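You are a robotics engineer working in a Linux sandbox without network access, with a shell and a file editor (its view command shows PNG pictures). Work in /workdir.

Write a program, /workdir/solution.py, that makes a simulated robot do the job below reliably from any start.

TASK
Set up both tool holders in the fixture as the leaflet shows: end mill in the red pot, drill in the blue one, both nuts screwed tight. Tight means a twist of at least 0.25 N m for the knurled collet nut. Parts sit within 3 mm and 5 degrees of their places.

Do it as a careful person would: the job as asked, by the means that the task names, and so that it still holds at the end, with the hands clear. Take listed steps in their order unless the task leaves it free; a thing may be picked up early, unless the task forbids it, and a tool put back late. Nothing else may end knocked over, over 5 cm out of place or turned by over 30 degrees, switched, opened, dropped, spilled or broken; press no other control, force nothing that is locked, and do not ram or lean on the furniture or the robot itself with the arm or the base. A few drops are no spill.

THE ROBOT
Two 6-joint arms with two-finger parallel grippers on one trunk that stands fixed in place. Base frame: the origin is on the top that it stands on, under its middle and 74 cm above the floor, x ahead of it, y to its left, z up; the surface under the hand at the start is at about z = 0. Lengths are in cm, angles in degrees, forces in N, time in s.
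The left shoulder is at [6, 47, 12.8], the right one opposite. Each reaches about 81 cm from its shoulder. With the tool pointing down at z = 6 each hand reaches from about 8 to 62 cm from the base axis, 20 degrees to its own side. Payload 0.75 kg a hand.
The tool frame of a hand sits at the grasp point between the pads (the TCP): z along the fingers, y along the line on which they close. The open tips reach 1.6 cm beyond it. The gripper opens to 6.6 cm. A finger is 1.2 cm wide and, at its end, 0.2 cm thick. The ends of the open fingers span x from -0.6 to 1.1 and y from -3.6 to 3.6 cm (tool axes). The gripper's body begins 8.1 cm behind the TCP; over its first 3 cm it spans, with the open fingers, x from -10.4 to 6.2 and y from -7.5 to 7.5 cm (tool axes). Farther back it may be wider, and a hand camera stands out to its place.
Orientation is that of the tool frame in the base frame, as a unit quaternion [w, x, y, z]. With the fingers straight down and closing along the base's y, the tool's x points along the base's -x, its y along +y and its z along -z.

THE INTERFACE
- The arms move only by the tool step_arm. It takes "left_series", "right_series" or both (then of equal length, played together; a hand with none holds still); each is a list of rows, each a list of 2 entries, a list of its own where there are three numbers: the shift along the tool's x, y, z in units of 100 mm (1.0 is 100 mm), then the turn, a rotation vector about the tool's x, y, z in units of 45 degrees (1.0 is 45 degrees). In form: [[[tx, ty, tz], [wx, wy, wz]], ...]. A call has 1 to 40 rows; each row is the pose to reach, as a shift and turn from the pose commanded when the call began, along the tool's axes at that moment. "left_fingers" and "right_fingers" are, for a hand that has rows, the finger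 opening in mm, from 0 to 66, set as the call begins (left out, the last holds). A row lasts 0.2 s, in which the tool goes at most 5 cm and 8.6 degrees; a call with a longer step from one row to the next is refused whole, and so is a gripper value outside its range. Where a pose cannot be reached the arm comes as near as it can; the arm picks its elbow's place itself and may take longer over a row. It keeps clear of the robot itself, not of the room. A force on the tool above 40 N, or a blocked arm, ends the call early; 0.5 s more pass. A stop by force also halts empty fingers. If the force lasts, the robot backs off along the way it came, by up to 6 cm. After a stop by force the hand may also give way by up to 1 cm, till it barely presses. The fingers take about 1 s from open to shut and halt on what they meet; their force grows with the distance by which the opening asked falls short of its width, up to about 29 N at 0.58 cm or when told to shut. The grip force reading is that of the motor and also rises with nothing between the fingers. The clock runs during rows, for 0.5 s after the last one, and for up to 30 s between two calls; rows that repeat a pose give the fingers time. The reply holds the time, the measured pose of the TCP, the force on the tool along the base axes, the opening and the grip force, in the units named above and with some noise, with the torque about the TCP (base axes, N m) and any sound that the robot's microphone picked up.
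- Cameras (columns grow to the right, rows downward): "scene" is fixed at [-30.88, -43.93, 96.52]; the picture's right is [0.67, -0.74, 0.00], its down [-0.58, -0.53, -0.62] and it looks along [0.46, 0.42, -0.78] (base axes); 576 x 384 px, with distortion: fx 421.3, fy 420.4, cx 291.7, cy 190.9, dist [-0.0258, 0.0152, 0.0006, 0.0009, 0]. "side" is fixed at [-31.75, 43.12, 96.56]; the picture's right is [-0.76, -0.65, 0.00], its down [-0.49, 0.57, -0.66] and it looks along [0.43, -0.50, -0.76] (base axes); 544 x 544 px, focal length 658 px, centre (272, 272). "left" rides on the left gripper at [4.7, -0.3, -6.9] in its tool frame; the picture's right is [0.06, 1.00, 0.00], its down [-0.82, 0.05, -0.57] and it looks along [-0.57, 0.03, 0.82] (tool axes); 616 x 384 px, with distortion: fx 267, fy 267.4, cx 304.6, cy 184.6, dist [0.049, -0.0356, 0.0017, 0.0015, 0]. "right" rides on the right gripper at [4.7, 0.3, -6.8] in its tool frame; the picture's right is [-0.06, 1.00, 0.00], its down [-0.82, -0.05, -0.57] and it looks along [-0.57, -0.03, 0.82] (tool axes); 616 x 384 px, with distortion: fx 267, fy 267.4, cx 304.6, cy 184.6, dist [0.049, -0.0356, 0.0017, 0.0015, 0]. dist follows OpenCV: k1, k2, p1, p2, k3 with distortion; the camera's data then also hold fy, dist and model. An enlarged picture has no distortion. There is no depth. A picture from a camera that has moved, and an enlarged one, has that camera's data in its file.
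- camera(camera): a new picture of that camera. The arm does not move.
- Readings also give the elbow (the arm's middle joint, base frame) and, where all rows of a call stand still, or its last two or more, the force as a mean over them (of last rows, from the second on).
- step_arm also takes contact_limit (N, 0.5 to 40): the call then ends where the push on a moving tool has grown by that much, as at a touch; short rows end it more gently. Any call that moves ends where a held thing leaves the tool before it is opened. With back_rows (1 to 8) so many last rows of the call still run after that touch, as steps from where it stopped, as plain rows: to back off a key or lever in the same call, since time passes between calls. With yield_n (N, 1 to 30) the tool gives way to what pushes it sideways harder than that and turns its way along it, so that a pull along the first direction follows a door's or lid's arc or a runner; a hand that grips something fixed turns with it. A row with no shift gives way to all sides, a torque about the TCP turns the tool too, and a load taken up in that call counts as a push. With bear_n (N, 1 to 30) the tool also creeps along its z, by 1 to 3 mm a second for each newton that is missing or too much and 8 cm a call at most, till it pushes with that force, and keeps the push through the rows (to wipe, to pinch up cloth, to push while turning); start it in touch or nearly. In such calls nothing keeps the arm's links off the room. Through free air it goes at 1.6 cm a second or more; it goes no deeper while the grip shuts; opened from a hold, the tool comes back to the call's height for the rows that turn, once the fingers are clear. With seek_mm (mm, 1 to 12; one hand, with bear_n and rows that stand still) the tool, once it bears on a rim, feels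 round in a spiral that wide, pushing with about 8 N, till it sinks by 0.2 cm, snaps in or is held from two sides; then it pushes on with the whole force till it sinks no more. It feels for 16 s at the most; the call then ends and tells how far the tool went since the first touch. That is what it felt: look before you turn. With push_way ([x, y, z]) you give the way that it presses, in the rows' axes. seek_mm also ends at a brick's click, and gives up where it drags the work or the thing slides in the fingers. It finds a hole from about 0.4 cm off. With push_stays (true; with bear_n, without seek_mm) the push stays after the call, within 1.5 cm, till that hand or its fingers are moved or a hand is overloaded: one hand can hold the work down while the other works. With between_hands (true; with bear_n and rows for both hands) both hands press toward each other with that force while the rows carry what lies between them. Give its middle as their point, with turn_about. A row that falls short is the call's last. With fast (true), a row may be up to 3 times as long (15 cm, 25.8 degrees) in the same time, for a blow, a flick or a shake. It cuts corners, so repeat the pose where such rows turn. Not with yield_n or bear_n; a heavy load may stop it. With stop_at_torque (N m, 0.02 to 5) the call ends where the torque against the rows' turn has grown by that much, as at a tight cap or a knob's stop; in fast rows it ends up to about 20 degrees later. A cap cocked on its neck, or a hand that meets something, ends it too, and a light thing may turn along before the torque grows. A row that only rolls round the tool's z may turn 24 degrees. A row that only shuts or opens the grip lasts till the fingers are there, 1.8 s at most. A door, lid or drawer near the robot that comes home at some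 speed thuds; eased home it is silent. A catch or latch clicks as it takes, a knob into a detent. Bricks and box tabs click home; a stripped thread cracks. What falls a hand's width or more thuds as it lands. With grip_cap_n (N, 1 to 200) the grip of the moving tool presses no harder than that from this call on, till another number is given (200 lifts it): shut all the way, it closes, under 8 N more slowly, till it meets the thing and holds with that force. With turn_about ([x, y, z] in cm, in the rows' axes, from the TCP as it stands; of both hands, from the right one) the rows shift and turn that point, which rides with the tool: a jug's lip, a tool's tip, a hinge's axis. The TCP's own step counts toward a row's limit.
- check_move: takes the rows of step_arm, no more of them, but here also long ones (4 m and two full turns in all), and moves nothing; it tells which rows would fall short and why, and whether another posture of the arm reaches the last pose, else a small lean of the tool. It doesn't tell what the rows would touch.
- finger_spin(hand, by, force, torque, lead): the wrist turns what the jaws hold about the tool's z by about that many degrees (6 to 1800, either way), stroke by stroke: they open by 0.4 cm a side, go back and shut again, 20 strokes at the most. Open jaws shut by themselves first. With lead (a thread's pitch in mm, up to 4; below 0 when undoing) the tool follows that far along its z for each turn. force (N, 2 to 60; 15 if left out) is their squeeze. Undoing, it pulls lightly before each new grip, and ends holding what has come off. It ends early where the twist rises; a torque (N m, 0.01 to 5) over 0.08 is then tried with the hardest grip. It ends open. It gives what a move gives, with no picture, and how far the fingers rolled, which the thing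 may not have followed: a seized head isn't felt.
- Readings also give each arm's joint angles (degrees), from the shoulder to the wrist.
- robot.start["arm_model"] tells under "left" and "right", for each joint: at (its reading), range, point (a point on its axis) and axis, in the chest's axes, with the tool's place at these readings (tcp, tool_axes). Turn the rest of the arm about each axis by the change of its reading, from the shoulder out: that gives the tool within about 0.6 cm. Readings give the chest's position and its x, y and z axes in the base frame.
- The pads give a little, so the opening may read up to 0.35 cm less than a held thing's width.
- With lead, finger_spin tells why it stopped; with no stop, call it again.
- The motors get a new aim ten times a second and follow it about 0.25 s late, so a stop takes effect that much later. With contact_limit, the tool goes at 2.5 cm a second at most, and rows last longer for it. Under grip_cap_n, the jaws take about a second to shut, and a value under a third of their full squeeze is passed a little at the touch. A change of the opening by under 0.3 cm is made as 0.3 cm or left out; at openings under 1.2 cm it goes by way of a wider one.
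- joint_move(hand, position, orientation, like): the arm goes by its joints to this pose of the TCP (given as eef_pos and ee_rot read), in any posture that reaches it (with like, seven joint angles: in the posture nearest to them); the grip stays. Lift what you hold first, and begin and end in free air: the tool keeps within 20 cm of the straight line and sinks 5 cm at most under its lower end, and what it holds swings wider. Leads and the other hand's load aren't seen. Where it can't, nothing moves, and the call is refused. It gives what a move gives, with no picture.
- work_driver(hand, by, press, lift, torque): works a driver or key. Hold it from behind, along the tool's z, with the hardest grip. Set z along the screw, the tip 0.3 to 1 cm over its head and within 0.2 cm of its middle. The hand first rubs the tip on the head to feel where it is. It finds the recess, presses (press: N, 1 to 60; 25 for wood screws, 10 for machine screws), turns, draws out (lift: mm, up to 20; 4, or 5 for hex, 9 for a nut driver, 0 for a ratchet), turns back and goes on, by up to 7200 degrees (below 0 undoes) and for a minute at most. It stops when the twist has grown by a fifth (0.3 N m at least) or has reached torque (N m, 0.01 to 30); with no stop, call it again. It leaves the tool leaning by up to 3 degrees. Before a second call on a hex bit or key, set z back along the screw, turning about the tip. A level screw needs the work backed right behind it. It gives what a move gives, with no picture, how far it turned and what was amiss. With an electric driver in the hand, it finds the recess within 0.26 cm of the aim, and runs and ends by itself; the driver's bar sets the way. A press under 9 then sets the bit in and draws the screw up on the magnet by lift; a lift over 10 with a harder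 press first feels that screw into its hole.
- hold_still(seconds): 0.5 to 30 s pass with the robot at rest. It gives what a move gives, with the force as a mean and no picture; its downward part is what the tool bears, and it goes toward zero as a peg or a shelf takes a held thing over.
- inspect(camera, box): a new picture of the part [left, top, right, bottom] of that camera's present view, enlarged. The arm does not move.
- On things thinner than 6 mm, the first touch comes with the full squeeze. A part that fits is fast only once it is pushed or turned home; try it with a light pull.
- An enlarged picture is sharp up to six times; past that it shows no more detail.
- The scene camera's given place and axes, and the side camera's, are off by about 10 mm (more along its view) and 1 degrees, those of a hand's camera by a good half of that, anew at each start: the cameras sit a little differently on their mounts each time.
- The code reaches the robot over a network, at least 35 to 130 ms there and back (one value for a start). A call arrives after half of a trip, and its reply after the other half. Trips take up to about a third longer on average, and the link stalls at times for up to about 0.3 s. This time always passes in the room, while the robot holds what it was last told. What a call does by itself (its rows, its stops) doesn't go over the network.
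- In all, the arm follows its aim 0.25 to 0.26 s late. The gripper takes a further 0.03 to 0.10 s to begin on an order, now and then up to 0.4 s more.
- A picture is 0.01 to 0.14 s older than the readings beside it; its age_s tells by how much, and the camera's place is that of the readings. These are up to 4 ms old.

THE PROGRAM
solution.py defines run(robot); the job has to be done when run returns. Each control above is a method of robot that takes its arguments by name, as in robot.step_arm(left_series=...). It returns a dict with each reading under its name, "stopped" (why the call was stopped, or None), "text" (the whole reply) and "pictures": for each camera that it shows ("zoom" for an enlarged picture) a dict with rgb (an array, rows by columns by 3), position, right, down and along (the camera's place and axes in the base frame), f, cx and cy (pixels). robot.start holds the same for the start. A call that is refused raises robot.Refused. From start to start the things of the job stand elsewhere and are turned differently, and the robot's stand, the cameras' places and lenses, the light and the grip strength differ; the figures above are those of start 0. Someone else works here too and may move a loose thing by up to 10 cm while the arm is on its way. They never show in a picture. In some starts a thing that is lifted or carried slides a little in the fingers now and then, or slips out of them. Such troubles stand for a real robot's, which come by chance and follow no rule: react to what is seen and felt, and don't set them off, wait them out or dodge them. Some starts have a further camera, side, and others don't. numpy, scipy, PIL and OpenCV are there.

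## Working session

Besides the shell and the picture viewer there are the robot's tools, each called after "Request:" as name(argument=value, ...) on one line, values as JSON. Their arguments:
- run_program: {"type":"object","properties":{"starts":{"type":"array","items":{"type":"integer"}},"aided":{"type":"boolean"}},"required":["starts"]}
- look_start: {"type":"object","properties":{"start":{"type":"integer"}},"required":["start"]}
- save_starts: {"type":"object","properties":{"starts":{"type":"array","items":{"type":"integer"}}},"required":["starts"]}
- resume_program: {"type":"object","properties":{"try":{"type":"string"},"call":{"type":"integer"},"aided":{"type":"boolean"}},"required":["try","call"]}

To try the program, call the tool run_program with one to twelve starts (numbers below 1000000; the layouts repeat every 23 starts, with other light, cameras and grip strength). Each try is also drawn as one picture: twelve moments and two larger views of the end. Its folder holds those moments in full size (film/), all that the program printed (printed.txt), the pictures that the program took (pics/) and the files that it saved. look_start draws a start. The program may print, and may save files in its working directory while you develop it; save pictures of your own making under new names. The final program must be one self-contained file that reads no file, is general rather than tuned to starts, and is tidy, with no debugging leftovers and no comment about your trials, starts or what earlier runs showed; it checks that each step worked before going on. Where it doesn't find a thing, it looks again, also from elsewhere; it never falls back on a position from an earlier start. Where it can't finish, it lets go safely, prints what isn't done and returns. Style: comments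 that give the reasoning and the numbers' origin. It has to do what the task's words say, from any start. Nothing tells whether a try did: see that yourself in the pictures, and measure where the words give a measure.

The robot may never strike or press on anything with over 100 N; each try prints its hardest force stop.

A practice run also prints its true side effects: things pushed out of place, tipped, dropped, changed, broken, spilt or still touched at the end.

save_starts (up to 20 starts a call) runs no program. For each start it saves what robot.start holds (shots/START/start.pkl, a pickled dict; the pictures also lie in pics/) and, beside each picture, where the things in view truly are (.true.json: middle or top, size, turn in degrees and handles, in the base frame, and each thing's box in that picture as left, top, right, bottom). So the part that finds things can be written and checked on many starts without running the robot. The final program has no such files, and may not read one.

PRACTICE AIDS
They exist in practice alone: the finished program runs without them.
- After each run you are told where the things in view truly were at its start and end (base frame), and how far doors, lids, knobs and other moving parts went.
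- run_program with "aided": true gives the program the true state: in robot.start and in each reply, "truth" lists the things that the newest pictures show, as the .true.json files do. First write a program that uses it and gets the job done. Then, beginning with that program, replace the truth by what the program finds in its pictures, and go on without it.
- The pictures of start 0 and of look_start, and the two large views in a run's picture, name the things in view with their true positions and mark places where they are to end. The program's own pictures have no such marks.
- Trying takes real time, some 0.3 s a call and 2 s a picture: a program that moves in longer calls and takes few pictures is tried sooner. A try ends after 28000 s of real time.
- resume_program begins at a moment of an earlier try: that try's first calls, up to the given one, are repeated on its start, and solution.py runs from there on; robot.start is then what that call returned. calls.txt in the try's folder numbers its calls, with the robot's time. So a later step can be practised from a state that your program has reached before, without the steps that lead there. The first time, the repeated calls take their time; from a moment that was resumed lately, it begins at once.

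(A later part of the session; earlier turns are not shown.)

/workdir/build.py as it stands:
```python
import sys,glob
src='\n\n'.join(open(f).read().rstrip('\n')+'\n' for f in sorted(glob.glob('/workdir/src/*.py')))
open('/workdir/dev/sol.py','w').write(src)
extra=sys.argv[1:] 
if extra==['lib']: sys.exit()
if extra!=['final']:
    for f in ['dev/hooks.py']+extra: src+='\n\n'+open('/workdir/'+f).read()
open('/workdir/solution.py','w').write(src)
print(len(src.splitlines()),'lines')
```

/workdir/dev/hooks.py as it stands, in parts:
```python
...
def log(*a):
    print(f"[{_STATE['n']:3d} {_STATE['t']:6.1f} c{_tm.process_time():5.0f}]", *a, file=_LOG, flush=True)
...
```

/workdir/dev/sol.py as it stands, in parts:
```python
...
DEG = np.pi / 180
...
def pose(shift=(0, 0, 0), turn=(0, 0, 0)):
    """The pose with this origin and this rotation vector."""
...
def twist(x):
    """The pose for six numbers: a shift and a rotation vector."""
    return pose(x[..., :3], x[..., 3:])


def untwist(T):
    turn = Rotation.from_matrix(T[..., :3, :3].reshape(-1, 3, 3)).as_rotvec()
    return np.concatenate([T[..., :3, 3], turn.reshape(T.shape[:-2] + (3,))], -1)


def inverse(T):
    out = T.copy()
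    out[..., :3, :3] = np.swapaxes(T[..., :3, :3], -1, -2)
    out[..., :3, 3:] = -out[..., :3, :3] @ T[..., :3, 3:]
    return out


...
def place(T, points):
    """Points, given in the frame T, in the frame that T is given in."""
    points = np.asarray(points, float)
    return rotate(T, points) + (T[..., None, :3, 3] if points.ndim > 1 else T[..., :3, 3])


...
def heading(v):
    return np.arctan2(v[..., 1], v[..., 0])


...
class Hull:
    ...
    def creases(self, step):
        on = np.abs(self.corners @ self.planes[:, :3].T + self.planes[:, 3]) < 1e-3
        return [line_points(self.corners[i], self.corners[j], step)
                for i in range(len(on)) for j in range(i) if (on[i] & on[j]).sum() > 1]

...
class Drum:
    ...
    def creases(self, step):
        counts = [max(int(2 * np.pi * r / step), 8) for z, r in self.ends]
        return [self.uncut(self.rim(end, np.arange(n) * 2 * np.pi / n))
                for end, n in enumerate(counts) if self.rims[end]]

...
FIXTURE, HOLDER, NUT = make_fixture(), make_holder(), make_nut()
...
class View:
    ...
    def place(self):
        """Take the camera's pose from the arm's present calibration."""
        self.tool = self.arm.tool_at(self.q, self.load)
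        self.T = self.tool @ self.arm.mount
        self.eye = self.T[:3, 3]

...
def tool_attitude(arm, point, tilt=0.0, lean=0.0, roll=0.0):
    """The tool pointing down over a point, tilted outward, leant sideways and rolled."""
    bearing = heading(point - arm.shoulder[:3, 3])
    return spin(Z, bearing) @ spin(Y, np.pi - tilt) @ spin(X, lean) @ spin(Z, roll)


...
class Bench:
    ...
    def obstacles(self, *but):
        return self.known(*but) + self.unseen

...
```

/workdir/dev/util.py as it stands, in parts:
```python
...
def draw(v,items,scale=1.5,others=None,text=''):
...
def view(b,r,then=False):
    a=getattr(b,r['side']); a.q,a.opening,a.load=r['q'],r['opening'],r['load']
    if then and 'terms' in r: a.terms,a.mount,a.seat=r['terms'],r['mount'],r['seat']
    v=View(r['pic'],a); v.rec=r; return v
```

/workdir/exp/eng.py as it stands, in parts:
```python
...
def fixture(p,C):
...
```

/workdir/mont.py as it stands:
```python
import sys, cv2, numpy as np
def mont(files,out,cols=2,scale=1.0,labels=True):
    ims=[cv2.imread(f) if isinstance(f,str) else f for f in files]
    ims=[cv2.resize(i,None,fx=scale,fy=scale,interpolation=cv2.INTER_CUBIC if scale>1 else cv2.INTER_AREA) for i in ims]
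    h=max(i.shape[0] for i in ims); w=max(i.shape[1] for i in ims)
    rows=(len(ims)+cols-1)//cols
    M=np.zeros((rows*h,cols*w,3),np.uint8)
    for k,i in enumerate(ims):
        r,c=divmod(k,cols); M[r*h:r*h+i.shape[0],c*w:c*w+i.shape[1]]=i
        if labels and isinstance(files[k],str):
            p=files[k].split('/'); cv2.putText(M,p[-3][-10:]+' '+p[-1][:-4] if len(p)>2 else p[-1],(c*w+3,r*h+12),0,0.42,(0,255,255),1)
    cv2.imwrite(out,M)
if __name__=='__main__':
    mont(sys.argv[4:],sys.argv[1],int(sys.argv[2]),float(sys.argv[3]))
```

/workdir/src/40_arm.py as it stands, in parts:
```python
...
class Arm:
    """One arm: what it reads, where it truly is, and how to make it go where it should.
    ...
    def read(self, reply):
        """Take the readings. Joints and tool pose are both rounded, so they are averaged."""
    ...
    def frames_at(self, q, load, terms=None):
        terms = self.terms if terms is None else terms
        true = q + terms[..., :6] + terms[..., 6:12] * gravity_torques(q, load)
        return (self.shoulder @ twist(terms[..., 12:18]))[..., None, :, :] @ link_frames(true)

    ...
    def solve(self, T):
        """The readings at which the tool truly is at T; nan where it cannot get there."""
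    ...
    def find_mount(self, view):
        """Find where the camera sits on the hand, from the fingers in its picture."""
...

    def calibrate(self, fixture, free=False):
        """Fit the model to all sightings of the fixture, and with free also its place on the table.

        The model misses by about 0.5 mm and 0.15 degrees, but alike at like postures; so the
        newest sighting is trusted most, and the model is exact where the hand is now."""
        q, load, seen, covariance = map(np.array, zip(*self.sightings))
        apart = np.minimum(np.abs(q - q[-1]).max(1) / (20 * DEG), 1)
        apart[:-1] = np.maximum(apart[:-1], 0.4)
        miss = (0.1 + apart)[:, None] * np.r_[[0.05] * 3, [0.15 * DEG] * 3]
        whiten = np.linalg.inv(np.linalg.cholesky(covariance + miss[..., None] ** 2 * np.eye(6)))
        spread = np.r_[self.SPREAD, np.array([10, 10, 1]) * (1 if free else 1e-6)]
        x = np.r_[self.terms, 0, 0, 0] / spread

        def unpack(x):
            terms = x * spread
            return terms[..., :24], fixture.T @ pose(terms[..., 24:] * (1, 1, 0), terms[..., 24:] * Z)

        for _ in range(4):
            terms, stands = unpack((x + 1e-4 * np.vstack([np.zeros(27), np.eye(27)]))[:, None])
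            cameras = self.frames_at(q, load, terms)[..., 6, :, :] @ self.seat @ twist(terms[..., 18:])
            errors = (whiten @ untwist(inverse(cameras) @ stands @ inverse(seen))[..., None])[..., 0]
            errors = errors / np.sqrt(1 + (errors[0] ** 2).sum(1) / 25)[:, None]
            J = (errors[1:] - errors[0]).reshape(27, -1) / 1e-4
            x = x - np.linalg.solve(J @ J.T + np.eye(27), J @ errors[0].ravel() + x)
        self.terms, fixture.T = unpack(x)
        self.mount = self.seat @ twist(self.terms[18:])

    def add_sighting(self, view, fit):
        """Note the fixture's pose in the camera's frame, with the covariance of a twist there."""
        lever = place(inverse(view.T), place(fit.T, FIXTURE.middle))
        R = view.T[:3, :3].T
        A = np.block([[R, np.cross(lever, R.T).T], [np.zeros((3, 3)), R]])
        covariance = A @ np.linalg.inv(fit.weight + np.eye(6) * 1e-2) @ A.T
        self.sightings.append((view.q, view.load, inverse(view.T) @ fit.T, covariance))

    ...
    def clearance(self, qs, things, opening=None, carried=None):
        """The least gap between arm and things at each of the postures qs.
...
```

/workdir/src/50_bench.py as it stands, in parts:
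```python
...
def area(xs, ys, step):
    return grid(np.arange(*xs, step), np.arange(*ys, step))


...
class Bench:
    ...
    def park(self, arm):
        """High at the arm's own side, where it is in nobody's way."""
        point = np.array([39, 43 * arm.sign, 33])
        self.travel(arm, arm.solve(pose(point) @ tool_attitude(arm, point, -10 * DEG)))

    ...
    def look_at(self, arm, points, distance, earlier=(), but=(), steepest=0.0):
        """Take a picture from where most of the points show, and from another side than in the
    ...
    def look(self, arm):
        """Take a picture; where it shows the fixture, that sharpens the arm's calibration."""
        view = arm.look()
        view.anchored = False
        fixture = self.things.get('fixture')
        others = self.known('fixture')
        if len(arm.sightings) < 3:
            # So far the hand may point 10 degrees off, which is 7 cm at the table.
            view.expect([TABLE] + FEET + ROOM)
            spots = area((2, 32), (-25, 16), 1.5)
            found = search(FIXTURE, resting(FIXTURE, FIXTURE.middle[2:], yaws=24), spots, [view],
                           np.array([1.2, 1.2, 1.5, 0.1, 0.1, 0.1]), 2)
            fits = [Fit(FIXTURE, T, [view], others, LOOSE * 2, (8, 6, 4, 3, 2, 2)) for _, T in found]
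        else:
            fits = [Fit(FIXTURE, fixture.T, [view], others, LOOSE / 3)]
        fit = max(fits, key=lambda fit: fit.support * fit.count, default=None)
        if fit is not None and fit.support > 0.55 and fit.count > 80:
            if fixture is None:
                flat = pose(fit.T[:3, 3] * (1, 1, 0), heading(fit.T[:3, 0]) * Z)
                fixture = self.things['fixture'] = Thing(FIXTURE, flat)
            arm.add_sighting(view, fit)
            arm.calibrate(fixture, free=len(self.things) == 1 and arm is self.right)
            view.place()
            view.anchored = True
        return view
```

```bash
cd /workdir; python3 - <<'E'
import re
p='src/40_arm.py'; s=open(p).read()
a=s.index("    def calibrate(self, fixture, free=False):"); b=s.index("    def add_sighting")
s=s[:a]+'''    def misfits(self, terms, stands):
        """For rows of model terms and fixture poses: the sightings' errors, in standard deviations.

        The model misses by about 0.5 mm and 0.15 degrees, but alike at like postures; so the
        newest sighting is trusted most, and the model is exact where the hand is now."""
        q, load, seen, covariance = map(np.array, zip(*self.sightings))
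        apart = np.minimum(np.abs(q - q[-1]).max(1) / (20 * DEG), 1)
        apart[:-1] = np.maximum(apart[:-1], 0.4)
        miss = (0.1 + apart)[:, None] * np.r_[[0.05] * 3, [0.15 * DEG] * 3]
        whiten = np.linalg.inv(np.linalg.cholesky(covariance + miss[..., None] ** 2 * np.eye(6)))
        cameras = self.frames_at(q, load, terms)[..., 6, :, :] @ self.seat @ twist(terms[..., 18:])
        errors = (whiten @ untwist(inverse(cameras) @ stands @ inverse(seen))[..., None])[..., 0]
        # A sighting that is over 5 deviations off is probably wrong, and counts for less.
        return (errors / np.sqrt(1 + (errors[0] ** 2).sum(1) / 25)[:, None]).reshape(len(terms), -1)

'''+s[b:]
s+='''

def calibrate(arms, fixture, free):
    """Fit the arms' models to their sightings, and with free also the fixture's place."""
    spread = np.r_[np.tile(Arm.SPREAD, len(arms)), np.array([10, 10, 1]) * (1 if free else 1e-6)]
    x = np.r_[np.concatenate([arm.terms for arm in arms]), 0, 0, 0] / spread
    trials = 1e-4 * np.vstack([0 * x, np.eye(len(x))])[:, None]

    def unpack(x):
        values = x * spread
        stand = fixture.T @ pose(values[..., -3:] * (1, 1, 0), values[..., -3:] * Z)
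        return np.split(values[..., :-3], len(arms), -1), stand

    for _ in range(4):
        terms, stands = unpack(x + trials)
        errors = np.hstack([arm.misfits(own, stands) for arm, own in zip(arms, terms)])
        J = (errors[1:] - errors[0]) / 1e-4
        x = x - np.linalg.solve(J @ J.T + np.eye(len(x)), J @ errors[0] + x)
    terms, fixture.T = unpack(x)
    for arm, own in zip(arms, terms):
        arm.terms, arm.mount = own, arm.seat @ twist(own[18:])
'''
open(p,'w').write(s)
p='src/50_bench.py'; s=open(p).read()
s=s.replace("""            arm.calibrate(fixture, free=len(self.things) == 1 and arm is self.right)
""","""            # Once other things are placed by it, the fixture's place is no longer open to change.
            free = len(self.things) == 1
            arms = [one for one in (self.left, self.right) if one.sightings] if free else [arm]
            calibrate(arms, fixture, free)
""")
open(p,'w').write(s)
E
cat > dev/x_survey.py <<'E'
@wrap_run
def run(robot):
    b=Bench(robot); V={}
    for arm in (b.right,b.left):
        log(arm.find_mount(arm.first_view))
        b.park(arm)
    for arm,ys in ((b.right,(-40,-12)),(b.left,(3,42))):
        views=[]
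        for k in range(4):
            f=b.things.get('fixture')
            pts=np.c_[area((6,26),(-16,6),4),np.full(30,4)] if f is None else place(f.T,FIXTURE.creases[::12,:3])
            views.append(b.look_at(arm,pts,36 if k==0 else 30,views,but=['fixture'],steepest=15*DEG))
        log('terms',arm.terms[:12]/DEG,arm.terms[12:15],arm.terms[15:18]/DEG,arm.terms[18:],b.things['fixture'].T[:2,3],heading(b.things['fixture'].T[:3,0])/DEG)
        pts=area((-9 if arm is b.left else 0,36),ys,3); pts=np.c_[pts,np.full(len(pts),2)]
        for k in range(5):
            for v in views: v.place()
            views.append(b.look_at(arm,pts,32,views))
        b.park(arm)
E
python3 build.py dev/x_survey.py; python3 dev/t1.py
```

```text
1216 lines
005_start0 right 1:0.90 13.9mm 5.07d | 1:0.76 8.0mm 0.58d | 1:0.82 3.0mm 0.60d | 1:0.77 0.9mm 0.08d | 1:0.80 0.5mm 0.09d | 1:0.76 1.4mm 0.36d | 1:0.91 0.2mm 0.13d | 1:0.87 1.0mm 0.14d | 1:0.83 0.4mm 0.02d | 1:0.85 0.4mm 0.09d | 1:0.86 0.4mm 0.08d | 1:0.83 0.3mm 0.03d | 1:0.81 0.1mm 0.04d | 1:0.82 0.2mm 0.08d | 1:0.85 0.4mm 0.06d | 1:0.80 0.1mm 0.03d
    [ 0.   -0.44  0.66 -4.25 -0.86 -2.28  0.    0.02 -0.02  0.11  0.09 -0.  ] [-0.   0.  -0.3] [-0.01  0.14  0.  ] [-0.    0.01  0.  ] [-0.16  0.05  0.04] [19.16 -9.77] 0.08
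005_start0 left 1:0.80 3.1mm 1.76d | 1:0.76 1.9mm 0.37d | 1:0.78 2.8mm 0.30d | 1:0.77 0.4mm 0.05d | 1:0.78 0.3mm 0.04d | 1:0.78 1.1mm 0.09d | 1:0.74 0.8mm 0.08d | 1:0.77 0.9mm 0.15d | 1:0.84 0.3mm 0.04d | 1:0.80 0.6mm 0.05d | 1:0.74 0.2mm 0.06d | 1:0.84 0.3mm 0.08d | 1:0.81 0.3mm 0.02d | 1:0.77 0.4mm 0.07d | 1:0.78 0.2mm 0.04d | 1:0.77 0.1mm 0.01d
    [ 0.61 -0.45  0.32 -1.63  0.55  0.69  0.    0.03 -0.01 -0.02 -0.08 -0.  ] [ 0.05 -0.21 -0.36] [-0.1   0.08  0.02] [0.01 0.06 0.03] [-0.12 -0.08 -0.05] [18.25 -9.26] 0.1
005_start2 right 1:0.85 3.1mm 1.45d | 1:0.74 3.1mm 0.79d | 1:0.77 4.3mm 0.56d | 1:0.80 1.4mm 0.47d | 1:0.78 1.1mm 0.30d | 1:0.79 0.7mm 0.08d | 1:0.85 0.4mm 0.06d | 1:0.83 0.4mm 0.03d | 1:0.77 0.4mm 0.10d | 1:0.73 0.2mm 0.05d | 1:0.76 0.7mm 0.05d | 1:0.76 0.3mm 0.06d | 1:0.85 0.5mm 0.11d | 1:0.76 0.7mm 0.07d | 1:0.79 0.3mm 0.15d | 1:0.76 0.3mm 0.10d
    [ 0.    0.01 -0.13 -0.55 -0.66 -1.04  0.   -0.02 -0.09 -0.01  0.02 -0.  ] [-0.    0.   -0.31] [0.12 0.47 0.  ] [-0.04 -0.01  0.01] [-0.21  0.07  0.14] [13.56 -3.97] 0.08
005_start2 left 1:0.79 24.0mm 9.71d | 1:0.47 2.0mm 0.25d | 1:0.75 14.5mm 1.58d | 1:0.78 1.6mm 0.15d | 1:0.69 0.5mm 0.50d | 1:0.73 0.9mm 0.23d | 1:0.74 2.2mm 0.22d | 1:0.72 1.1mm 0.11d | 1:0.70 0.1mm 0.09d | 1:0.76 1.2mm 0.20d | 1:0.76 1.1mm 0.33d | 1:0.84 0.6mm 0.07d | 1:0.75 1.5mm 0.17d | 1:0.80 0.5mm 0.41d | 1:0.83 0.2mm 0.10d | 1:0.80 1.3mm 0.10d
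    [-2.46  0.58  0.5   8.95 -0.34 -4.01  0.   -0.01 -0.1  -0.3   0.26 -0.  ] [-0.05 -0.35 -0.31] [ 0.28 -0.53 -0.08] [0.02 0.05 0.04] [-0.17 -0.1  -0.15] [13.22 -3.54] 0.09
005_start7 right 1:0.90 18.1mm 6.79d | 1:0.80 2.7mm 0.30d | 1:0.85 1.6mm 0.29d | 1:0.82 1.4mm 0.35d | 1:0.81 0.4mm 0.09d | 1:0.80 0.4mm 0.17d | 1:0.87 0.7mm 0.13d | 1:0.83 0.3mm 0.06d | 1:0.80 0.4mm 0.06d | 1:0.70 0.3mm 0.04d | 1:0.81 0.7mm 0.08d | 1:0.82 0.5mm 0.09d | 1:0.83 0.3mm 0.18d | 1:0.80 0.4mm 0.33d | 1:0.79 0.3mm 0.21d | 1:0.78 0.2mm 0.02d
    [ 0.    0.95  0.1  -6.06 -0.27 -1.29  0.    0.01 -0.08  0.19 -0.1   0.  ] [ 0.    0.   -0.21] [ 0.32 -0.29  0.  ] [-0.   -0.02  0.  ] [-0.22  0.1   0.07] [14.72 -4.66] 0.08
005_start7 left 1:0.78 7.7mm 4.33d | 1:0.79 3.6mm 0.45d | 1:0.74 1.1mm 0.28d | 1:0.76 0.5mm 0.05d | 1:0.74 0.5mm 0.23d | 1:0.76 0.4mm 0.09d | 1:0.77 0.6mm 0.09d | 1:0.74 0.7mm 0.24d | 1:0.75 0.6mm 0.06d | 1:0.76 0.3mm 0.03d | 1:0.73 0.5mm 0.12d | 1:0.82 0.3mm 0.08d | 1:0.69 0.1mm 0.08d | 1:0.76 1.1mm 0.23d | 1:0.84 0.4mm 0.06d | 1:0.80 0.4mm 0.03d
    [ 0.84  0.72 -0.24 -3.3  -1.66  1.15  0.   -0.03  0.1   0.23 -0.17 -0.  ] [ 0.06 -0.05 -0.26] [-0.89 -0.15  0.03] [ 0.04 -0.01 -0.02] [-0.2  -0.17 -0.23] [13.29 -4.34] 0.09
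```

View /workdir/start0/pics/000_side.png

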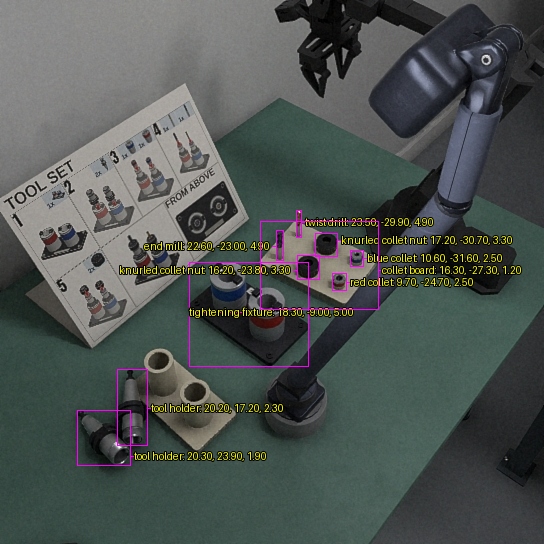

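Request:
run_program(starts=[0,2,3,4,6,7,8,11,14,15,16,19], aided=true)

```text
start 0: the program ran to its end; ended at 42 s after 20 calls; force stops 0; side effects: none; picture: runs/010_start0/film.png
truly, at the start (base frame, cm): tightening fixture middle [18.3, -9.0, 5.0], turned 0.0 degrees; tool holder middle [20.2, 17.2, 2.3], turned -130.0 degrees; red collet middle [9.7, -24.7, 2.5], turned -82.0 degrees; end mill middle [22.6, -23.0, 4.9], turned -82.0 degrees; tool holder middle [20.3, 23.9, 1.9], turned -6.0 degrees; blue collet middle [10.6, -31.6, 2.5], turned -82.0 degrees; twist drill middle [23.5, -29.9, 4.9], turned -82.0 degrees; knurled collet nut middle [16.2, -23.8, 3.3], turned -82.0 degrees; knurled collet nut middle [17.2, -30.7, 3.3], turned -82.0 degrees; collet board middle [16.3, -27.3, 1.2], turned -82.0 degrees
truly, at the end (base frame, cm): tightening fixture middle [18.3, -9.0, 5.0], turned 0.0 degrees; tool holder middle [20.2, 17.2, 2.3], turned -130.0 degrees; red collet middle [9.7, -24.7, 2.5], turned -82.0 degrees; end mill middle [22.6, -23.0, 4.9], turned -82.0 degrees; tool holder middle [20.3, 23.9, 1.9], turned -6.0 degrees; blue collet middle [10.6, -31.6, 2.5], turned -82.0 degrees; twist drill middle [23.5, -29.9, 4.9], turned -82.0 degrees; knurled collet nut middle [16.2, -23.8, 3.3], turned -82.0 degrees; knurled collet nut middle [17.2, -30.7, 3.3], turned -82.0 degrees; collet board middle [16.3, -27.3, 1.2], turned -82.0 degrees
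^^^^^^^^^^^^^^^^^^^^^^^^^^^^^^^^^^^^^^^^^^^^^^^^^^^
  File "solution.py", line 1054, in travel
    raise Stuck(f'no clear way for the {arm.side} arm')
<run_path>.Stuck: no clear way for the right arm

start 2: the program ran to its end; ended at 68 s after 39 calls; force stops 0; side effects: none; picture: runs/010_start2/film.png
truly, at the start (base frame, cm): tightening fixture middle [13.0, -4.0, 5.0], turned -90.0 degrees; tool holder middle [9.0, 10.9, 2.3], turned 99.0 degrees; red collet middle [12.2, -22.9, 2.5], turned -93.0 degrees; end mill middle [25.1, -23.5, 4.9], turned -93.0 degrees; tool holder middle [26.7, 18.2, 2.1], turned 98.0 degrees; blue collet middle [11.8, -29.9, 2.5], turned -93.0 degrees; twist drill middle [24.8, -30.5, 4.9], turned -93.0 degrees; knurled collet nut middle [18.8, -23.2, 3.3], turned -93.0 degrees; knurled collet nut middle [18.4, -30.2, 3.3], turned -93.0 degrees; collet board middle [18.2, -26.7, 1.2], turned -93.0 degrees; tool set leaflet middle [42.4, -8.0, 13.3], turned -81.0 degrees
truly, at the end (base frame, cm): tightening fixture middle [13.0, -4.0, 5.0], turned -90.0 degrees; tool holder middle [9.0, 10.9, 2.3], turned 99.0 degrees; red collet middle [12.2, -22.9, 2.5], turned -93.0 degrees; end mill middle [25.1, -23.5, 4.9], turned -93.0 degrees; tool holder middle [26.7, 18.2, 2.1], turned 98.0 degrees; blue collet middle [11.8, -29.9, 2.5], turned -93.0 degrees; twist drill middle [24.8, -30.5, 4.9], turned -93.0 degrees; knurled collet nut middle [18.8, -23.2, 3.3], turned -93.0 degrees; knurled collet nut middle [18.4, -30.2, 3.3], turned -93.0 degrees; taper stand middle [9.8, 17.7, 4.3], turned -65.0 degrees; collet board middle [18.2, -26.7, 1.2], turned -93.0 degrees; tool set leaflet middle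 [42.4, -8.0, 13.3], turned -81.0 degrees
^^^^^^^^^^^^^^^^^^^^^^^^^^^^^^^^^^^^^^^^^^^^^^^^^^^^
  File "solution.py", line 1054, in travel
    raise Stuck(f'no clear way for the {arm.side} arm')
<run_path>.Stuck: no clear way for the left arm

start 3: the program ran to its end; ended at 74 s after 39 calls; force stops 0; side effects: none; picture: runs/010_start3/film.png
truly, at the start (base frame, cm): tightening fixture middle [13.0, -4.0, 5.0], turned -90.0 degrees; tool holder middle [8.2, 14.1, 6.4], turned 140.0 degrees; red collet middle [28.0, -32.4, 1.7], turned -37.0 degrees; end mill middle [22.9, -22.8, 4.9], turned -88.0 degrees; tool holder middle [13.5, 9.2, 2.0], turned 108.0 degrees; blue collet middle [10.2, -30.3, 2.5], turned -88.0 degrees; twist drill middle [23.2, -29.8, 4.9], turned -88.0 degrees; knurled collet nut middle [16.5, -23.1, 3.3], turned -88.0 degrees; knurled collet nut middle [16.8, -30.1, 3.3], turned -88.0 degrees; collet board middle [16.2, -26.6, 1.2], turned -88.0 degrees
truly, at the end (base frame, cm): tightening fixture middle [13.0, -4.0, 5.0], turned -90.0 degrees; tool holder middle [8.2, 14.1, 6.4], turned 140.0 degrees; red collet middle [28.0, -32.4, 1.7], turned -37.0 degrees; end mill middle [22.9, -22.8, 4.9], turned -88.0 degrees; tool holder middle [13.5, 9.2, 2.0], turned 108.0 degrees; blue collet middle [10.2, -30.3, 2.5], turned -88.0 degrees; twist drill middle [23.2, -29.8, 4.9], turned -88.0 degrees; knurled collet nut middle [16.5, -23.1, 3.3], turned -88.0 degrees; knurled collet nut middle [16.8, -30.1, 3.3], turned -88.0 degrees; taper stand middle [13.4, 18.3, 4.3], turned -98.0 degrees; collet board middle [16.2, -26.6, 1.2], turned -88.0 degrees
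^^^^^^^^^^^^^^^^^^^^^^^^^^^^^^^^^^^^^^^^^^^^^^^^^^^^
  File "solution.py", line 1054, in travel
    raise Stuck(f'no clear way for the {arm.side} arm')
<run_path>.Stuck: no clear way for the left arm

start 4: the program ran to its end; ended at 77 s after 40 calls; force stops 0; side effects: none; picture: runs/010_start4/film.png
truly, at the start (base frame, cm): tightening fixture middle [18.5, -3.8, 5.0], turned 104.0 degrees; tool holder middle [7.7, 11.9, 6.5], turned -36.0 degrees; red collet middle [7.3, -25.8, 2.5], turned -75.0 degrees; end mill middle [19.8, -22.3, 4.9], turned -75.0 degrees; tool holder middle [16.1, 34.7, 2.1], turned 16.0 degrees; blue collet middle [9.1, -32.5, 2.5], turned -75.0 degrees; twist drill middle [21.7, -29.1, 4.9], turned -75.0 degrees; knurled collet nut middle [13.6, -24.0, 3.3], turned -75.0 degrees; knurled collet nut middle [15.5, -30.8, 3.3], turned -75.0 degrees; collet board middle [14.2, -27.5, 1.2], turned -75.0 degrees; tool set leaflet middle [45.4, -2.7, 13.3], turned -89.0 degrees
truly, at the end (base frame, cm): tightening fixture middle [18.5, -3.8, 5.0], turned 104.0 degrees; tool holder middle [7.7, 11.9, 6.5], turned -36.0 degrees; red collet middle [7.3, -25.8, 2.5], turned -75.0 degrees; end mill middle [19.8, -22.3, 4.9], turned -75.0 degrees; tool holder middle [16.1, 34.7, 2.1], turned 16.0 degrees; blue collet middle [9.1, -32.5, 2.5], turned -75.0 degrees; twist drill middle [21.7, -29.1, 4.9], turned -75.0 degrees; knurled collet nut middle [13.6, -24.0, 3.3], turned -75.0 degrees; knurled collet nut middle [15.5, -30.8, 3.3], turned -75.0 degrees; collet board middle [14.2, -27.5, 1.2], turned -75.0 degrees

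start 6: the program ran to its end; ended at 34 s after 20 calls; force stops 0; side effects: none; picture: runs/010_start6/film.png
truly, at the start (base frame, cm): tightening fixture middle [15.5, -6.8, 5.0], turned -90.0 degrees; tool holder middle [10.1, 13.9, 3.1], turned -69.0 degrees; red collet middle [12.8, -22.6, 2.5], turned -86.0 degrees; end mill middle [25.7, -21.7, 4.9], turned -86.0 degrees; tool holder middle [29.2, 13.2, 2.3], turned 1.0 degrees; blue collet middle [13.2, -29.5, 2.5], turned -86.0 degrees; twist drill middle [26.2, -28.7, 4.9], turned -86.0 degrees; knurled collet nut middle [19.4, -22.1, 3.3], turned -86.0 degrees; knurled collet nut middle [19.8, -29.1, 3.3], turned -86.0 degrees; collet board middle [19.2, -25.6, 1.2], turned -86.0 degrees; tool set leaflet middle [42.7, -8.5, 13.3], turned -88.0 degrees
truly, at the end (base frame, cm): tightening fixture middle [15.5, -6.8, 5.0], turned -90.0 degrees; tool holder middle [10.1, 13.9, 3.1], turned -69.0 degrees; red collet middle [12.8, -22.6, 2.5], turned -86.0 degrees; end mill middle [25.7, -21.7, 4.9], turned -86.0 degrees; tool holder middle [29.2, 13.2, 2.3], turned 1.0 degrees; blue collet middle [13.2, -29.5, 2.5], turned -86.0 degrees; twist drill middle [26.2, -28.7, 4.9], turned -86.0 degrees; knurled collet nut middle [19.4, -22.1, 3.3], turned -86.0 degrees; knurled collet nut middle [19.8, -29.1, 3.3], turned -86.0 degrees; collet board middle [19.2, -25.6, 1.2], turned -86.0 degrees
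^^^^^^^^^^^^^^^^^^^^^^^^^^^^^^^^^^^^^^^^^^^^^^^^^^^
  File "solution.py", line 1054, in travel
    raise Stuck(f'no clear way for the {arm.side} arm')
<run_path>.Stuck: no clear way for the right arm

start 7: the program ran to its end; ended at 74 s after 39 calls; force stops 0; side effects: none; picture: runs/010_start7/film.png
truly, at the start (base frame, cm): tightening fixture middle [13.0, -4.0, 5.0], turned -90.0 degrees; tool holder middle [-3.6, 24.7, 2.1], turned -121.0 degrees; red collet middle [9.3, -20.3, 2.5], turned -89.0 degrees; end mill middle [22.3, -20.0, 4.9], turned -89.0 degrees; tool holder middle [25.3, 12.3, 6.5], turned -65.0 degrees; blue collet middle [12.2, -33.0, 1.7], turned -157.0 degrees; twist drill middle [22.5, -27.0, 4.9], turned -89.0 degrees; knurled collet nut middle [15.9, -20.1, 3.3], turned -89.0 degrees; knurled collet nut middle [16.1, -27.1, 3.3], turned -89.0 degrees; collet board middle [15.6, -23.6, 1.2], turned -89.0 degrees
truly, at the end (base frame, cm): tightening fixture middle [13.0, -4.0, 5.0], turned -90.0 degrees; tool holder middle [-3.6, 24.7, 2.1], turned -121.0 degrees; red collet middle [9.3, -20.3, 2.5], turned -89.0 degrees; end mill middle [22.3, -20.0, 4.9], turned -89.0 degrees; tool holder middle [25.3, 12.3, 6.5], turned -65.0 degrees; blue collet middle [12.2, -33.0, 1.7], turned -157.0 degrees; twist drill middle [22.5, -27.0, 4.9], turned -89.0 degrees; knurled collet nut middle [15.9, -20.1, 3.3], turned -89.0 degrees; knurled collet nut middle [16.1, -27.1, 3.3], turned -89.0 degrees; taper stand middle [16.3, 14.3, 4.3], turned -95.0 degrees; collet board middle [15.6, -23.6, 1.2], turned -89.0 degrees
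^^^^^^^^^^^^^^^^^^^^^^^^^^^^^^^^^^^^^^^^^^^^^^^^^^^^
  File "solution.py", line 1054, in travel
    raise Stuck(f'no clear way for the {arm.side} arm')
<run_path>.Stuck: no clear way for the left arm

start 8: the program ran to its end; ended at 36 s after 20 calls; force stops 0; side effects: none; picture: runs/010_start8/film.png
truly, at the start (base frame, cm): tightening fixture middle [17.2, -2.6, 5.0], turned 67.0 degrees; tool holder middle [10.3, 20.9, 2.4], turned -87.0 degrees; red collet middle [8.1, -22.2, 2.5], turned -83.0 degrees; end mill middle [21.0, -20.7, 4.9], turned -83.0 degrees; tool holder middle [22.7, 15.8, 8.0], turned -87.0 degrees; blue collet middle [23.9, -32.0, 1.7], turned -158.0 degrees; twist drill middle [21.8, -27.6, 4.9], turned -83.0 degrees; knurled collet nut middle [14.6, -21.4, 3.3], turned -83.0 degrees; knurled collet nut middle [15.4, -28.3, 3.3], turned -83.0 degrees; tool set leaflet middle [39.8, -16.2, 13.3], turned -85.0 degrees; collet board middle [14.6, -24.9, 1.2], turned -83.0 degrees; taper stand middle [18.5, 15.6, 4.3], turned -87.0 degrees
truly, at the end (base frame, cm): tightening fixture middle [17.2, -2.6, 5.0], turned 67.0 degrees; tool holder middle [10.3, 20.9, 2.4], turned -87.0 degrees; red collet middle [8.1, -22.2, 2.5], turned -83.0 degrees; end mill middle [21.0, -20.7, 4.9], turned -83.0 degrees; tool holder middle [22.7, 15.8, 8.0], turned -87.0 degrees; blue collet middle [23.9, -32.0, 1.7], turned -158.0 degrees; twist drill middle [21.8, -27.6, 4.9], turned -83.0 degrees; knurled collet nut middle [14.6, -21.4, 3.3], turned -83.0 degrees; knurled collet nut middle [15.4, -28.3, 3.3], turned -83.0 degrees; collet board middle [14.6, -24.9, 1.2], turned -83.0 degrees
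^^^^^^^^^^^^^^^^^^^^^^^^^^^^^^^^^^^^^^^^^^^^^^^^^^^
  File "solution.py", line 1054, in travel
    raise Stuck(f'no clear way for the {arm.side} arm')
<run_path>.Stuck: no clear way for the right arm

start 11: the program ran to its end; ended at 75 s after 40 calls; force stops 0; side effects: none; picture: runs/010_start11/film.png
truly, at the start (base frame, cm): tightening fixture middle [18.4, -4.1, 5.0], turned -177.0 degrees; tool holder middle [7.9, 4.5, 2.1], turned -23.0 degrees; red collet middle [12.4, -16.8, 1.7], turned 105.0 degrees; end mill middle [25.2, -22.3, 4.9], turned -94.0 degrees; tool holder middle [20.2, 16.7, 8.0], turned -78.0 degrees; blue collet middle [4.9, -25.6, 1.1], turned 169.0 degrees; twist drill middle [24.7, -29.3, 4.9], turned -94.0 degrees; knurled collet nut middle [18.8, -21.9, 3.3], turned -94.0 degrees; knurled collet nut middle [18.3, -28.8, 3.3], turned -94.0 degrees; collet board middle [18.2, -25.3, 1.2], turned -94.0 degrees; tool set leaflet middle [44.9, -11.8, 13.3], turned -93.0 degrees; taper stand middle [16.1, 15.8, 4.3], turned -78.0 degrees
truly, at the end (base frame, cm): tightening fixture middle [18.4, -4.1, 5.0], turned -177.0 degrees; tool holder middle [7.9, 4.5, 2.1], turned -23.0 degrees; red collet middle [12.4, -16.8, 1.7], turned 105.0 degrees; end mill middle [25.2, -22.3, 4.9], turned -94.0 degrees; tool holder middle [20.2, 16.7, 8.0], turned -78.0 degrees; blue collet middle [4.9, -25.6, 1.1], turned 169.0 degrees; twist drill middle [24.7, -29.3, 4.9], turned -94.0 degrees; knurled collet nut middle [18.8, -21.9, 3.3], turned -94.0 degrees; knurled collet nut middle [18.3, -28.8, 3.3], turned -94.0 degrees; tool set leaflet middle [44.9, -11.8, 13.3], turned -93.0 degrees; collet board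 middle [18.2, -25.3, 1.2], turned -94.0 degrees

start 14: the program ran to its end; ended at 83 s after 40 calls; force stops 0; side effects: none; picture: runs/010_start14/film.png
truly, at the start (base frame, cm): tightening fixture middle [13.0, -4.0, 5.0], turned -90.0 degrees; tool holder middle [10.9, 17.1, 6.5], turned 69.0 degrees; red collet middle [9.2, -25.5, 2.5], turned -82.0 degrees; end mill middle [22.0, -23.6, 4.9], turned -82.0 degrees; tool holder middle [18.9, 10.4, 2.3], turned 85.0 degrees; blue collet middle [10.2, -32.4, 2.5], turned -82.0 degrees; twist drill middle [23.0, -30.6, 4.9], turned -82.0 degrees; knurled collet nut middle [15.7, -24.5, 3.3], turned -82.0 degrees; knurled collet nut middle [16.7, -31.5, 3.3], turned -82.0 degrees; collet board middle [15.8, -28.1, 1.2], turned -82.0 degrees; tool set leaflet middle [45.2, -17.6, 13.3], turned -91.0 degrees; taper stand middle [20.1, 16.0, 4.3], turned -102.0 degrees
truly, at the end (base frame, cm): tightening fixture middle [13.0, -4.0, 5.0], turned -90.0 degrees; tool holder middle [10.9, 17.1, 6.5], turned 69.0 degrees; red collet middle [9.2, -25.5, 2.5], turned -82.0 degrees; end mill middle [22.0, -23.6, 4.9], turned -82.0 degrees; tool holder middle [18.9, 10.4, 2.3], turned 85.0 degrees; blue collet middle [10.2, -32.4, 2.5], turned -82.0 degrees; twist drill middle [23.0, -30.6, 4.9], turned -82.0 degrees; knurled collet nut middle [15.7, -24.5, 3.3], turned -82.0 degrees; knurled collet nut middle [16.7, -31.5, 3.3], turned -82.0 degrees; tool set leaflet middle [45.2, -17.6, 13.3], turned -91.0 degrees; collet board middle [15.8, -28.1, 1.2], turned -82.0 degrees

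start 15: the program ran to its end; ended at 33 s after 20 calls; force stops 0; side effects: none; picture: runs/010_start15/film.png
truly, at the start (base frame, cm): tightening fixture middle [13.0, -4.0, 5.0], turned -90.0 degrees; tool holder middle [12.3, 20.1, 6.4], turned 117.0 degrees; red collet middle [9.9, -24.1, 2.5], turned -97.0 degrees; end mill middle [22.8, -25.7, 4.9], turned -97.0 degrees; tool holder middle [26.6, 32.5, 2.1], turned 153.0 degrees; blue collet middle [9.1, -31.0, 2.5], turned -97.0 degrees; twist drill middle [22.0, -32.6, 4.9], turned -97.0 degrees; knurled collet nut middle [16.5, -24.9, 3.3], turned -97.0 degrees; knurled collet nut middle [15.6, -31.8, 3.3], turned -97.0 degrees; collet board middle [15.7, -28.3, 1.2], turned -97.0 degrees
truly, at the end (base frame, cm): tightening fixture middle [13.0, -4.0, 5.0], turned -90.0 degrees; tool holder middle [12.3, 20.1, 6.4], turned 117.0 degrees; red collet middle [9.9, -24.1, 2.5], turned -97.0 degrees; end mill middle [22.8, -25.7, 4.9], turned -97.0 degrees; tool holder middle [26.6, 32.5, 2.1], turned 153.0 degrees; blue collet middle [9.1, -31.0, 2.5], turned -97.0 degrees; twist drill middle [22.0, -32.6, 4.9], turned -97.0 degrees; knurled collet nut middle [16.5, -24.9, 3.3], turned -97.0 degrees; knurled collet nut middle [15.6, -31.8, 3.3], turned -97.0 degrees; collet board middle [15.7, -28.3, 1.2], turned -97.0 degrees
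^^^^^^^^^^^^^^^^^^^^^^^^^^^^^^^^^^^^^^^^^^^^^^^^^^^
  File "solution.py", line 1054, in travel
    raise Stuck(f'no clear way for the {arm.side} arm')
<run_path>.Stuck: no clear way for the right arm

start 16: the program ran to its end; ended at 72 s after 39 calls; force stops 0; side effects: none; picture: runs/010_start16/film.png
truly, at the start (base frame, cm): tightening fixture middle [13.0, -4.0, 5.0], turned -90.0 degrees; tool holder middle [7.7, 26.8, 2.1], turned -169.0 degrees; red collet middle [6.8, -21.4, 2.5], turned -90.0 degrees; end mill middle [19.8, -21.3, 4.9], turned -90.0 degrees; tool holder middle [18.2, 5.8, 2.9], turned -143.0 degrees; blue collet middle [6.8, -28.4, 2.5], turned -90.0 degrees; twist drill middle [19.8, -28.3, 4.9], turned -90.0 degrees; knurled collet nut middle [13.4, -21.3, 3.3], turned -90.0 degrees; knurled collet nut middle [13.4, -28.3, 3.3], turned -90.0 degrees; tool set leaflet middle [41.5, -12.7, 13.3], turned -99.0 degrees; collet board middle [13.0, -24.8, 1.2], turned -90.0 degrees
truly, at the end (base frame, cm): tightening fixture middle [13.0, -4.0, 5.0], turned -90.0 degrees; tool holder middle [7.7, 26.8, 2.1], turned -169.0 degrees; red collet middle [6.8, -21.4, 2.5], turned -90.0 degrees; end mill middle [19.8, -21.3, 4.9], turned -90.0 degrees; tool holder middle [18.2, 5.8, 2.9], turned -143.0 degrees; blue collet middle [6.8, -28.4, 2.5], turned -90.0 degrees; twist drill middle [19.8, -28.3, 4.9], turned -90.0 degrees; knurled collet nut middle [13.4, -21.3, 3.3], turned -90.0 degrees; knurled collet nut middle [13.4, -28.3, 3.3], turned -90.0 degrees; taper stand middle [11.5, 12.8, 4.3], turned -87.0 degrees; tool set leaflet middle [41.5, -12.7, 13.3], turned -99.0 degrees; collet board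 middle [13.0, -24.8, 1.2], turned -90.0 degrees
^^^^^^^^^^^^^^^^^^^^^^^^^^^^^^^^^^^^^^^^^^^^^^^^^^^^
  File "solution.py", line 1054, in travel
    raise Stuck(f'no clear way for the {arm.side} arm')
<run_path>.Stuck: no clear way for the left arm

start 19: the program ran to its end; ended at 79 s after 40 calls; force stops 0; side effects: none; picture: runs/010_start19/film.png
truly, at the start (base frame, cm): tightening fixture middle [13.0, -4.0, 5.0], turned -90.0 degrees; tool holder middle [7.9, 9.6, 2.2], turned 63.0 degrees; red collet middle [8.5, -19.9, 2.5], turned -98.0 degrees; end mill middle [21.4, -21.8, 4.9], turned -98.0 degrees; tool holder middle [9.7, 26.6, 2.1], turned -12.0 degrees; blue collet middle [7.5, -26.8, 2.5], turned -98.0 degrees; twist drill middle [20.3, -28.7, 4.9], turned -98.0 degrees; knurled collet nut middle [15.0, -20.9, 3.3], turned -98.0 degrees; knurled collet nut middle [14.0, -27.8, 3.3], turned -98.0 degrees; collet board middle [14.1, -24.3, 1.2], turned -98.0 degrees
truly, at the end (base frame, cm): tightening fixture middle [13.0, -4.0, 5.0], turned -90.0 degrees; tool holder middle [7.9, 9.6, 2.2], turned 63.0 degrees; red collet middle [8.5, -19.9, 2.5], turned -98.0 degrees; end mill middle [21.4, -21.8, 4.9], turned -98.0 degrees; tool holder middle [9.7, 26.6, 2.1], turned -12.0 degrees; blue collet middle [7.5, -26.8, 2.5], turned -98.0 degrees; twist drill middle [20.3, -28.7, 4.9], turned -98.0 degrees; knurled collet nut middle [15.0, -20.9, 3.3], turned -98.0 degrees; knurled collet nut middle [14.0, -27.8, 3.3], turned -98.0 degrees
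```

```bash
cd /workdir; head -30 runs/010_start2/log.txt; cat > dev/t2.py <<'E'
from util import *
b,R=load('010_start0')
a=b.right; a.read(R['calls'][-2][2])
point = np.array([39, 43 * a.sign, 33]); g=a.solve(pose(point) @ tool_attitude(a, point, -10 * DEG))
print(a.q/DEG,g/DEG,a.terms[:6]/DEG)
for t in b.obstacles(): print(a.clearance(np.array([a.q,g]),[t]),end=' ')
E
python3 dev/t2.py
```

```text
[  0    0.0 c    1] True
[  1    1.9 c    1] True
[  4    7.6 c    1] look 2 right tcp [ 25.61 -17.08  32.1 ] q [ 45.   6.  67.  23. 115. -48.] anch True (np.float64(0.45), 456, 1.36)
[  6   10.6 c    2] look 3 right tcp [ 13.67 -14.78  24.87] q [70. -8. 95. 11. 91. -3.] anch True (np.float64(0.55), 443, 0.29)
[  8   13.8 c    2] look 4 right tcp [10.   -0.15 22.34] q [ 85.  25.  56.   2. 102.  68.] anch True (np.float64(0.39), 399, 0.6)
[ 10   18.6 c    3] look 5 right tcp [  0.93 -11.65  23.11] q [107. -10. 103. -15.  74.  65.] anch True (np.float64(0.87), 463, 0.1)
[ 10   18.6 c    3] terms [ 0.   -0.01 -0.44 -0.56 -0.62 -0.72  0.   -0.01 -0.01 -0.09 -0.02 -0.  ] [-0.   -0.   -0.34] [0.19 0.51 0.  ] [ 0. -0. -0. -0.  0.  0.] [13.58 -3.99] -90.45980712150495
[ 12   21.9 c    3] look 6 right tcp [  2.21 -34.65  22.14] q [135. -27. 124. -19. 114.  37.] anch True (np.float64(0.84), 459, 0.29)
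[ 14   26.1 c    4] look 7 right tcp [  9.69 -22.21  28.49] q [ 73. -11.  93.  12. 113.  76.] anch True (np.float64(0.91), 146, 0.04)
[ 16   28.9 c    4] look 8 right tcp [ 21.82 -16.07  28.1 ] q [ 58.   2.  78.   9. 106. 108.] anch False (np.float64(0.86), 22, 0.01)
[ 18   32.4 c    4] look 9 right tcp [ -1.64 -20.97  20.94] q [107.  -0.  98.  -0. 109.  87.] anch True (np.float64(0.79), 131, 0.04)
[ 20   35.2 c    4] look 10 right tcp [ -8.45 -35.18  20.31] q [160. -17. 119. -18. 105. 150.] anch True (np.float64(0.83), 148, 0.07)
[ 23   43.8 c    5] look 11 left tcp [19.61 13.68 29.06] q [-49.   0.  85. -35.  99. -27.] anch False (np.float64(0.4), 328, 0.52)
[ 25   46.3 c    5] look 12 left tcp [ 1.62 -1.37 27.78] q [-84.  27.  43.  -5. 111. -46.] anch True (np.float64(0.37), 448, 0.31)
[ 27   49.1 c    6] look 13 left tcp [11.88  1.93 23.22] q [-77.  16.  69.   8.  96. -11.] anch False (np.float64(0.3), 373, 0.03)
[ 29   53.1 c    6] look 14 left tcp [17.7  -0.91 26.29] q [-70.  24.  51.   6. 102.  79.] anch False (np.float64(0.34), 393, 0.63)
[ 29   53.1 c    6] terms [-6.    1.03 -2.02 -7.55 -2.09  4.93  0.    0.01 -0.02 -0.   -0.01 -0.  ] [-0.07 -0.37  0.09] [ 0.03  0.16 -0.18] [-0.  0.  0.  0. -0.  0.] [11.26 -3.27] -87.16550062071559
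[ 31   55.9 c    7] look 15 left tcp [22.48  9.05 23.1 ] q [-67.  18.  68.  23. 110. 108.] anch False (np.float64(0.28), 252, 0.69)
[ 33   58.7 c    7] look 16 left tcp [15.67 22.12 21.44] q [-66.   4.  96.  13. 119.  67.] anch False (np.float64(0.24), 265, 1.01)
[ 35   62.1 c    7] look 17 left tcp [15.95 21.51 27.39] q [-73.  -3.  91.  25. 120.  11.] anch False (np.float64(0.35), 464, 0.46)
[ 37   64.7 c    8] look 18 left tcp [-0.03 24.89 23.19] q [-95.  -9. 105.   2. 115. -44.] anch False (np.float64(0.28), 365, 1.23)
[ 39   67.7 c    8] look 19 left tcp [-0.34 21.63 26.17] q [-93.  -7.  96.   0. 115. -91.] anch False (np.float64(0.19), 427, 0.61)
[ 39   67.7 c    8] Traceback (most recent call last):
  File "solution.py", line 1191, in run
    try: f(_Spy(robot))
         ~^^^^^^^^^^^^^
  File "solution.py", line 1216, in run
    b.park(arm)
    ~~~~~~^^^^^
  File "solution.py", line 1061, in park
[  1.14 -60.12 133.15  20.19  90.46 -78.07] [nan nan nan nan nan nan] [-0.   -0.44  0.4  -3.98 -0.99 -2.4 ]
[17.22   nan] [7.22  nan] [17.22   nan] [17.22   nan] [17.22   nan] [17.22   nan] [17.22   nan] [17.22   nan] [17.22   nan] [7.21  nan] [5.32  nan] 
```

```bash
cd /workdir; for s in 0 2 3 4 6 7 8 11 14 15 16 19; do echo -n "$s: "; grep -o "anch [TF]" runs/010_start$s/log.txt | awk '{printf $2}'; grep terms runs/010_start$s/log.txt | tail -1 | cut -c28-80,120-; done; cat > dev/t2.py <<'E'
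from util import *
b,R=load('010_start2'); ims=[]
for k in (2,11,12,13,14,15):
    r=R['views'][k]; v=view(b,r,True); ims.append(draw(v,[(FIXTURE,r['things']['fixture'])],1,text=str(k)))
mont(ims,'v/a.png',3)
E
python3 dev/t2.py
```

```text
0: TTTTTTFTT 0.   -0.33  0.56 -4.12 -0.86 -2.41  0.    0.03  0.01 [0.13 0.08 0.  ] [-0. -0. -0. -0.  0.  0.] [19.12 -9.74] -1.14274080747671
2: TTTTTTFTTFTFFFFFFF-6.    1.03 -2.02 -7.55 -2.09  4.93  0.    0.01 -0.02 [ 0.03  0.16 -0.18] [-0.  0.  0.  0. -0.  0.] [11.26 -3.27] -87.16550062071559
3: TTTTTTTFFTTTTTTTTT-0.75  1.05 -1.11  0.68 -1.24 -1.7   0.    0.07 -0.01 [-0.27 -0.47 -0.02] [-0.    0.01  0.01 -0.01 -0.   -0.  ] [13.32 -4.26] -91.07411812977342
4: TTTTTTFTTTTTTTTFFT 0.67 -0.53 -0.52 -2.03  1.9   1.22  0.    0.1   0.04 [-0.12  0.43  0.02] [ 0.02  0.02  0.01 -0.   -0.   -0.  ] [18.17 -3.92] 104.74603919219092
6: TTTTTTTTT 0.01  0.16 -0.06  1.7  -2.65  3.87  0.    0.01  0.01 [ 0.34 -0.03  0.  ] [-0.01 -0.   -0.   -0.    0.    0.  ] [16.04 -6.57] -89.1169663839628
7: TTTTTTTTTTTTTFFTFT 0.92  0.01  0.11 -3.31 -1.73  1.2   0.   -0.01 -0.02 [-0.46 -0.31  0.03] [ 0. -0. -0.  0.  0.  0.] [13.26 -4.38] -90.28284282246935
8: TTTTFFTTF 0.01 -0.07 -0.12  1.39 -2.07 -1.61  0.    0.03  0.08 [0.35 0.14 0.  ] [-0.02  0.02  0.01 -0.    0.    0.  ] [17.58 -2.41] 67.35554250867338
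11: TTTTTTTTTTTTTTFTFF 0.22  0.55 -0.09  1.11  3.14  0.61  0.   -0.05  0.02 [-0.23 -0.18  0.01] [-0.01  0.   -0.   -0.    0.    0.  ] [17.75 -4.02] -176.89236874139763
14: TTTTTFTFTTTTTFFFTT 0.92  0.98 -0.43 -1.43  0.79  2.96  0.   -0.06  0.09 [-0.32 -0.7   0.03] [ 0.01 -0.   -0.01  0.    0.    0.  ] [13.13 -3.88] -89.94121953405802
15: TTTTTFTTT-0.    0.19 -0.16  1.46 -0.56  1.01  0.    0.    0.   [ 0.33 -0.07 -0.  ] [ 0.   -0.01 -0.   -0.    0.    0.  ] [12.8  -3.73] -89.41516447235394
16: TTTTTFFFTTFFFFFFFF 8.2   0.67 -2.44  6.1  -6.28 -3.64  0.    0.   -0.02 [ 0.12 -0.06  0.25] [-0.  0.  0. -0. -0. -0.] [11.33 -3.62] -89.64295504204104
19: TTTTTTTTTTTTTTTTTT 0.24  0.1  -1.   -0.62  1.65 -1.95  0.    0.02 -0.   [-0.18  0.24  0.01] [ 0. -0.  0. -0. -0. -0.] [12.68 -4.03] -90.14525779566782
```

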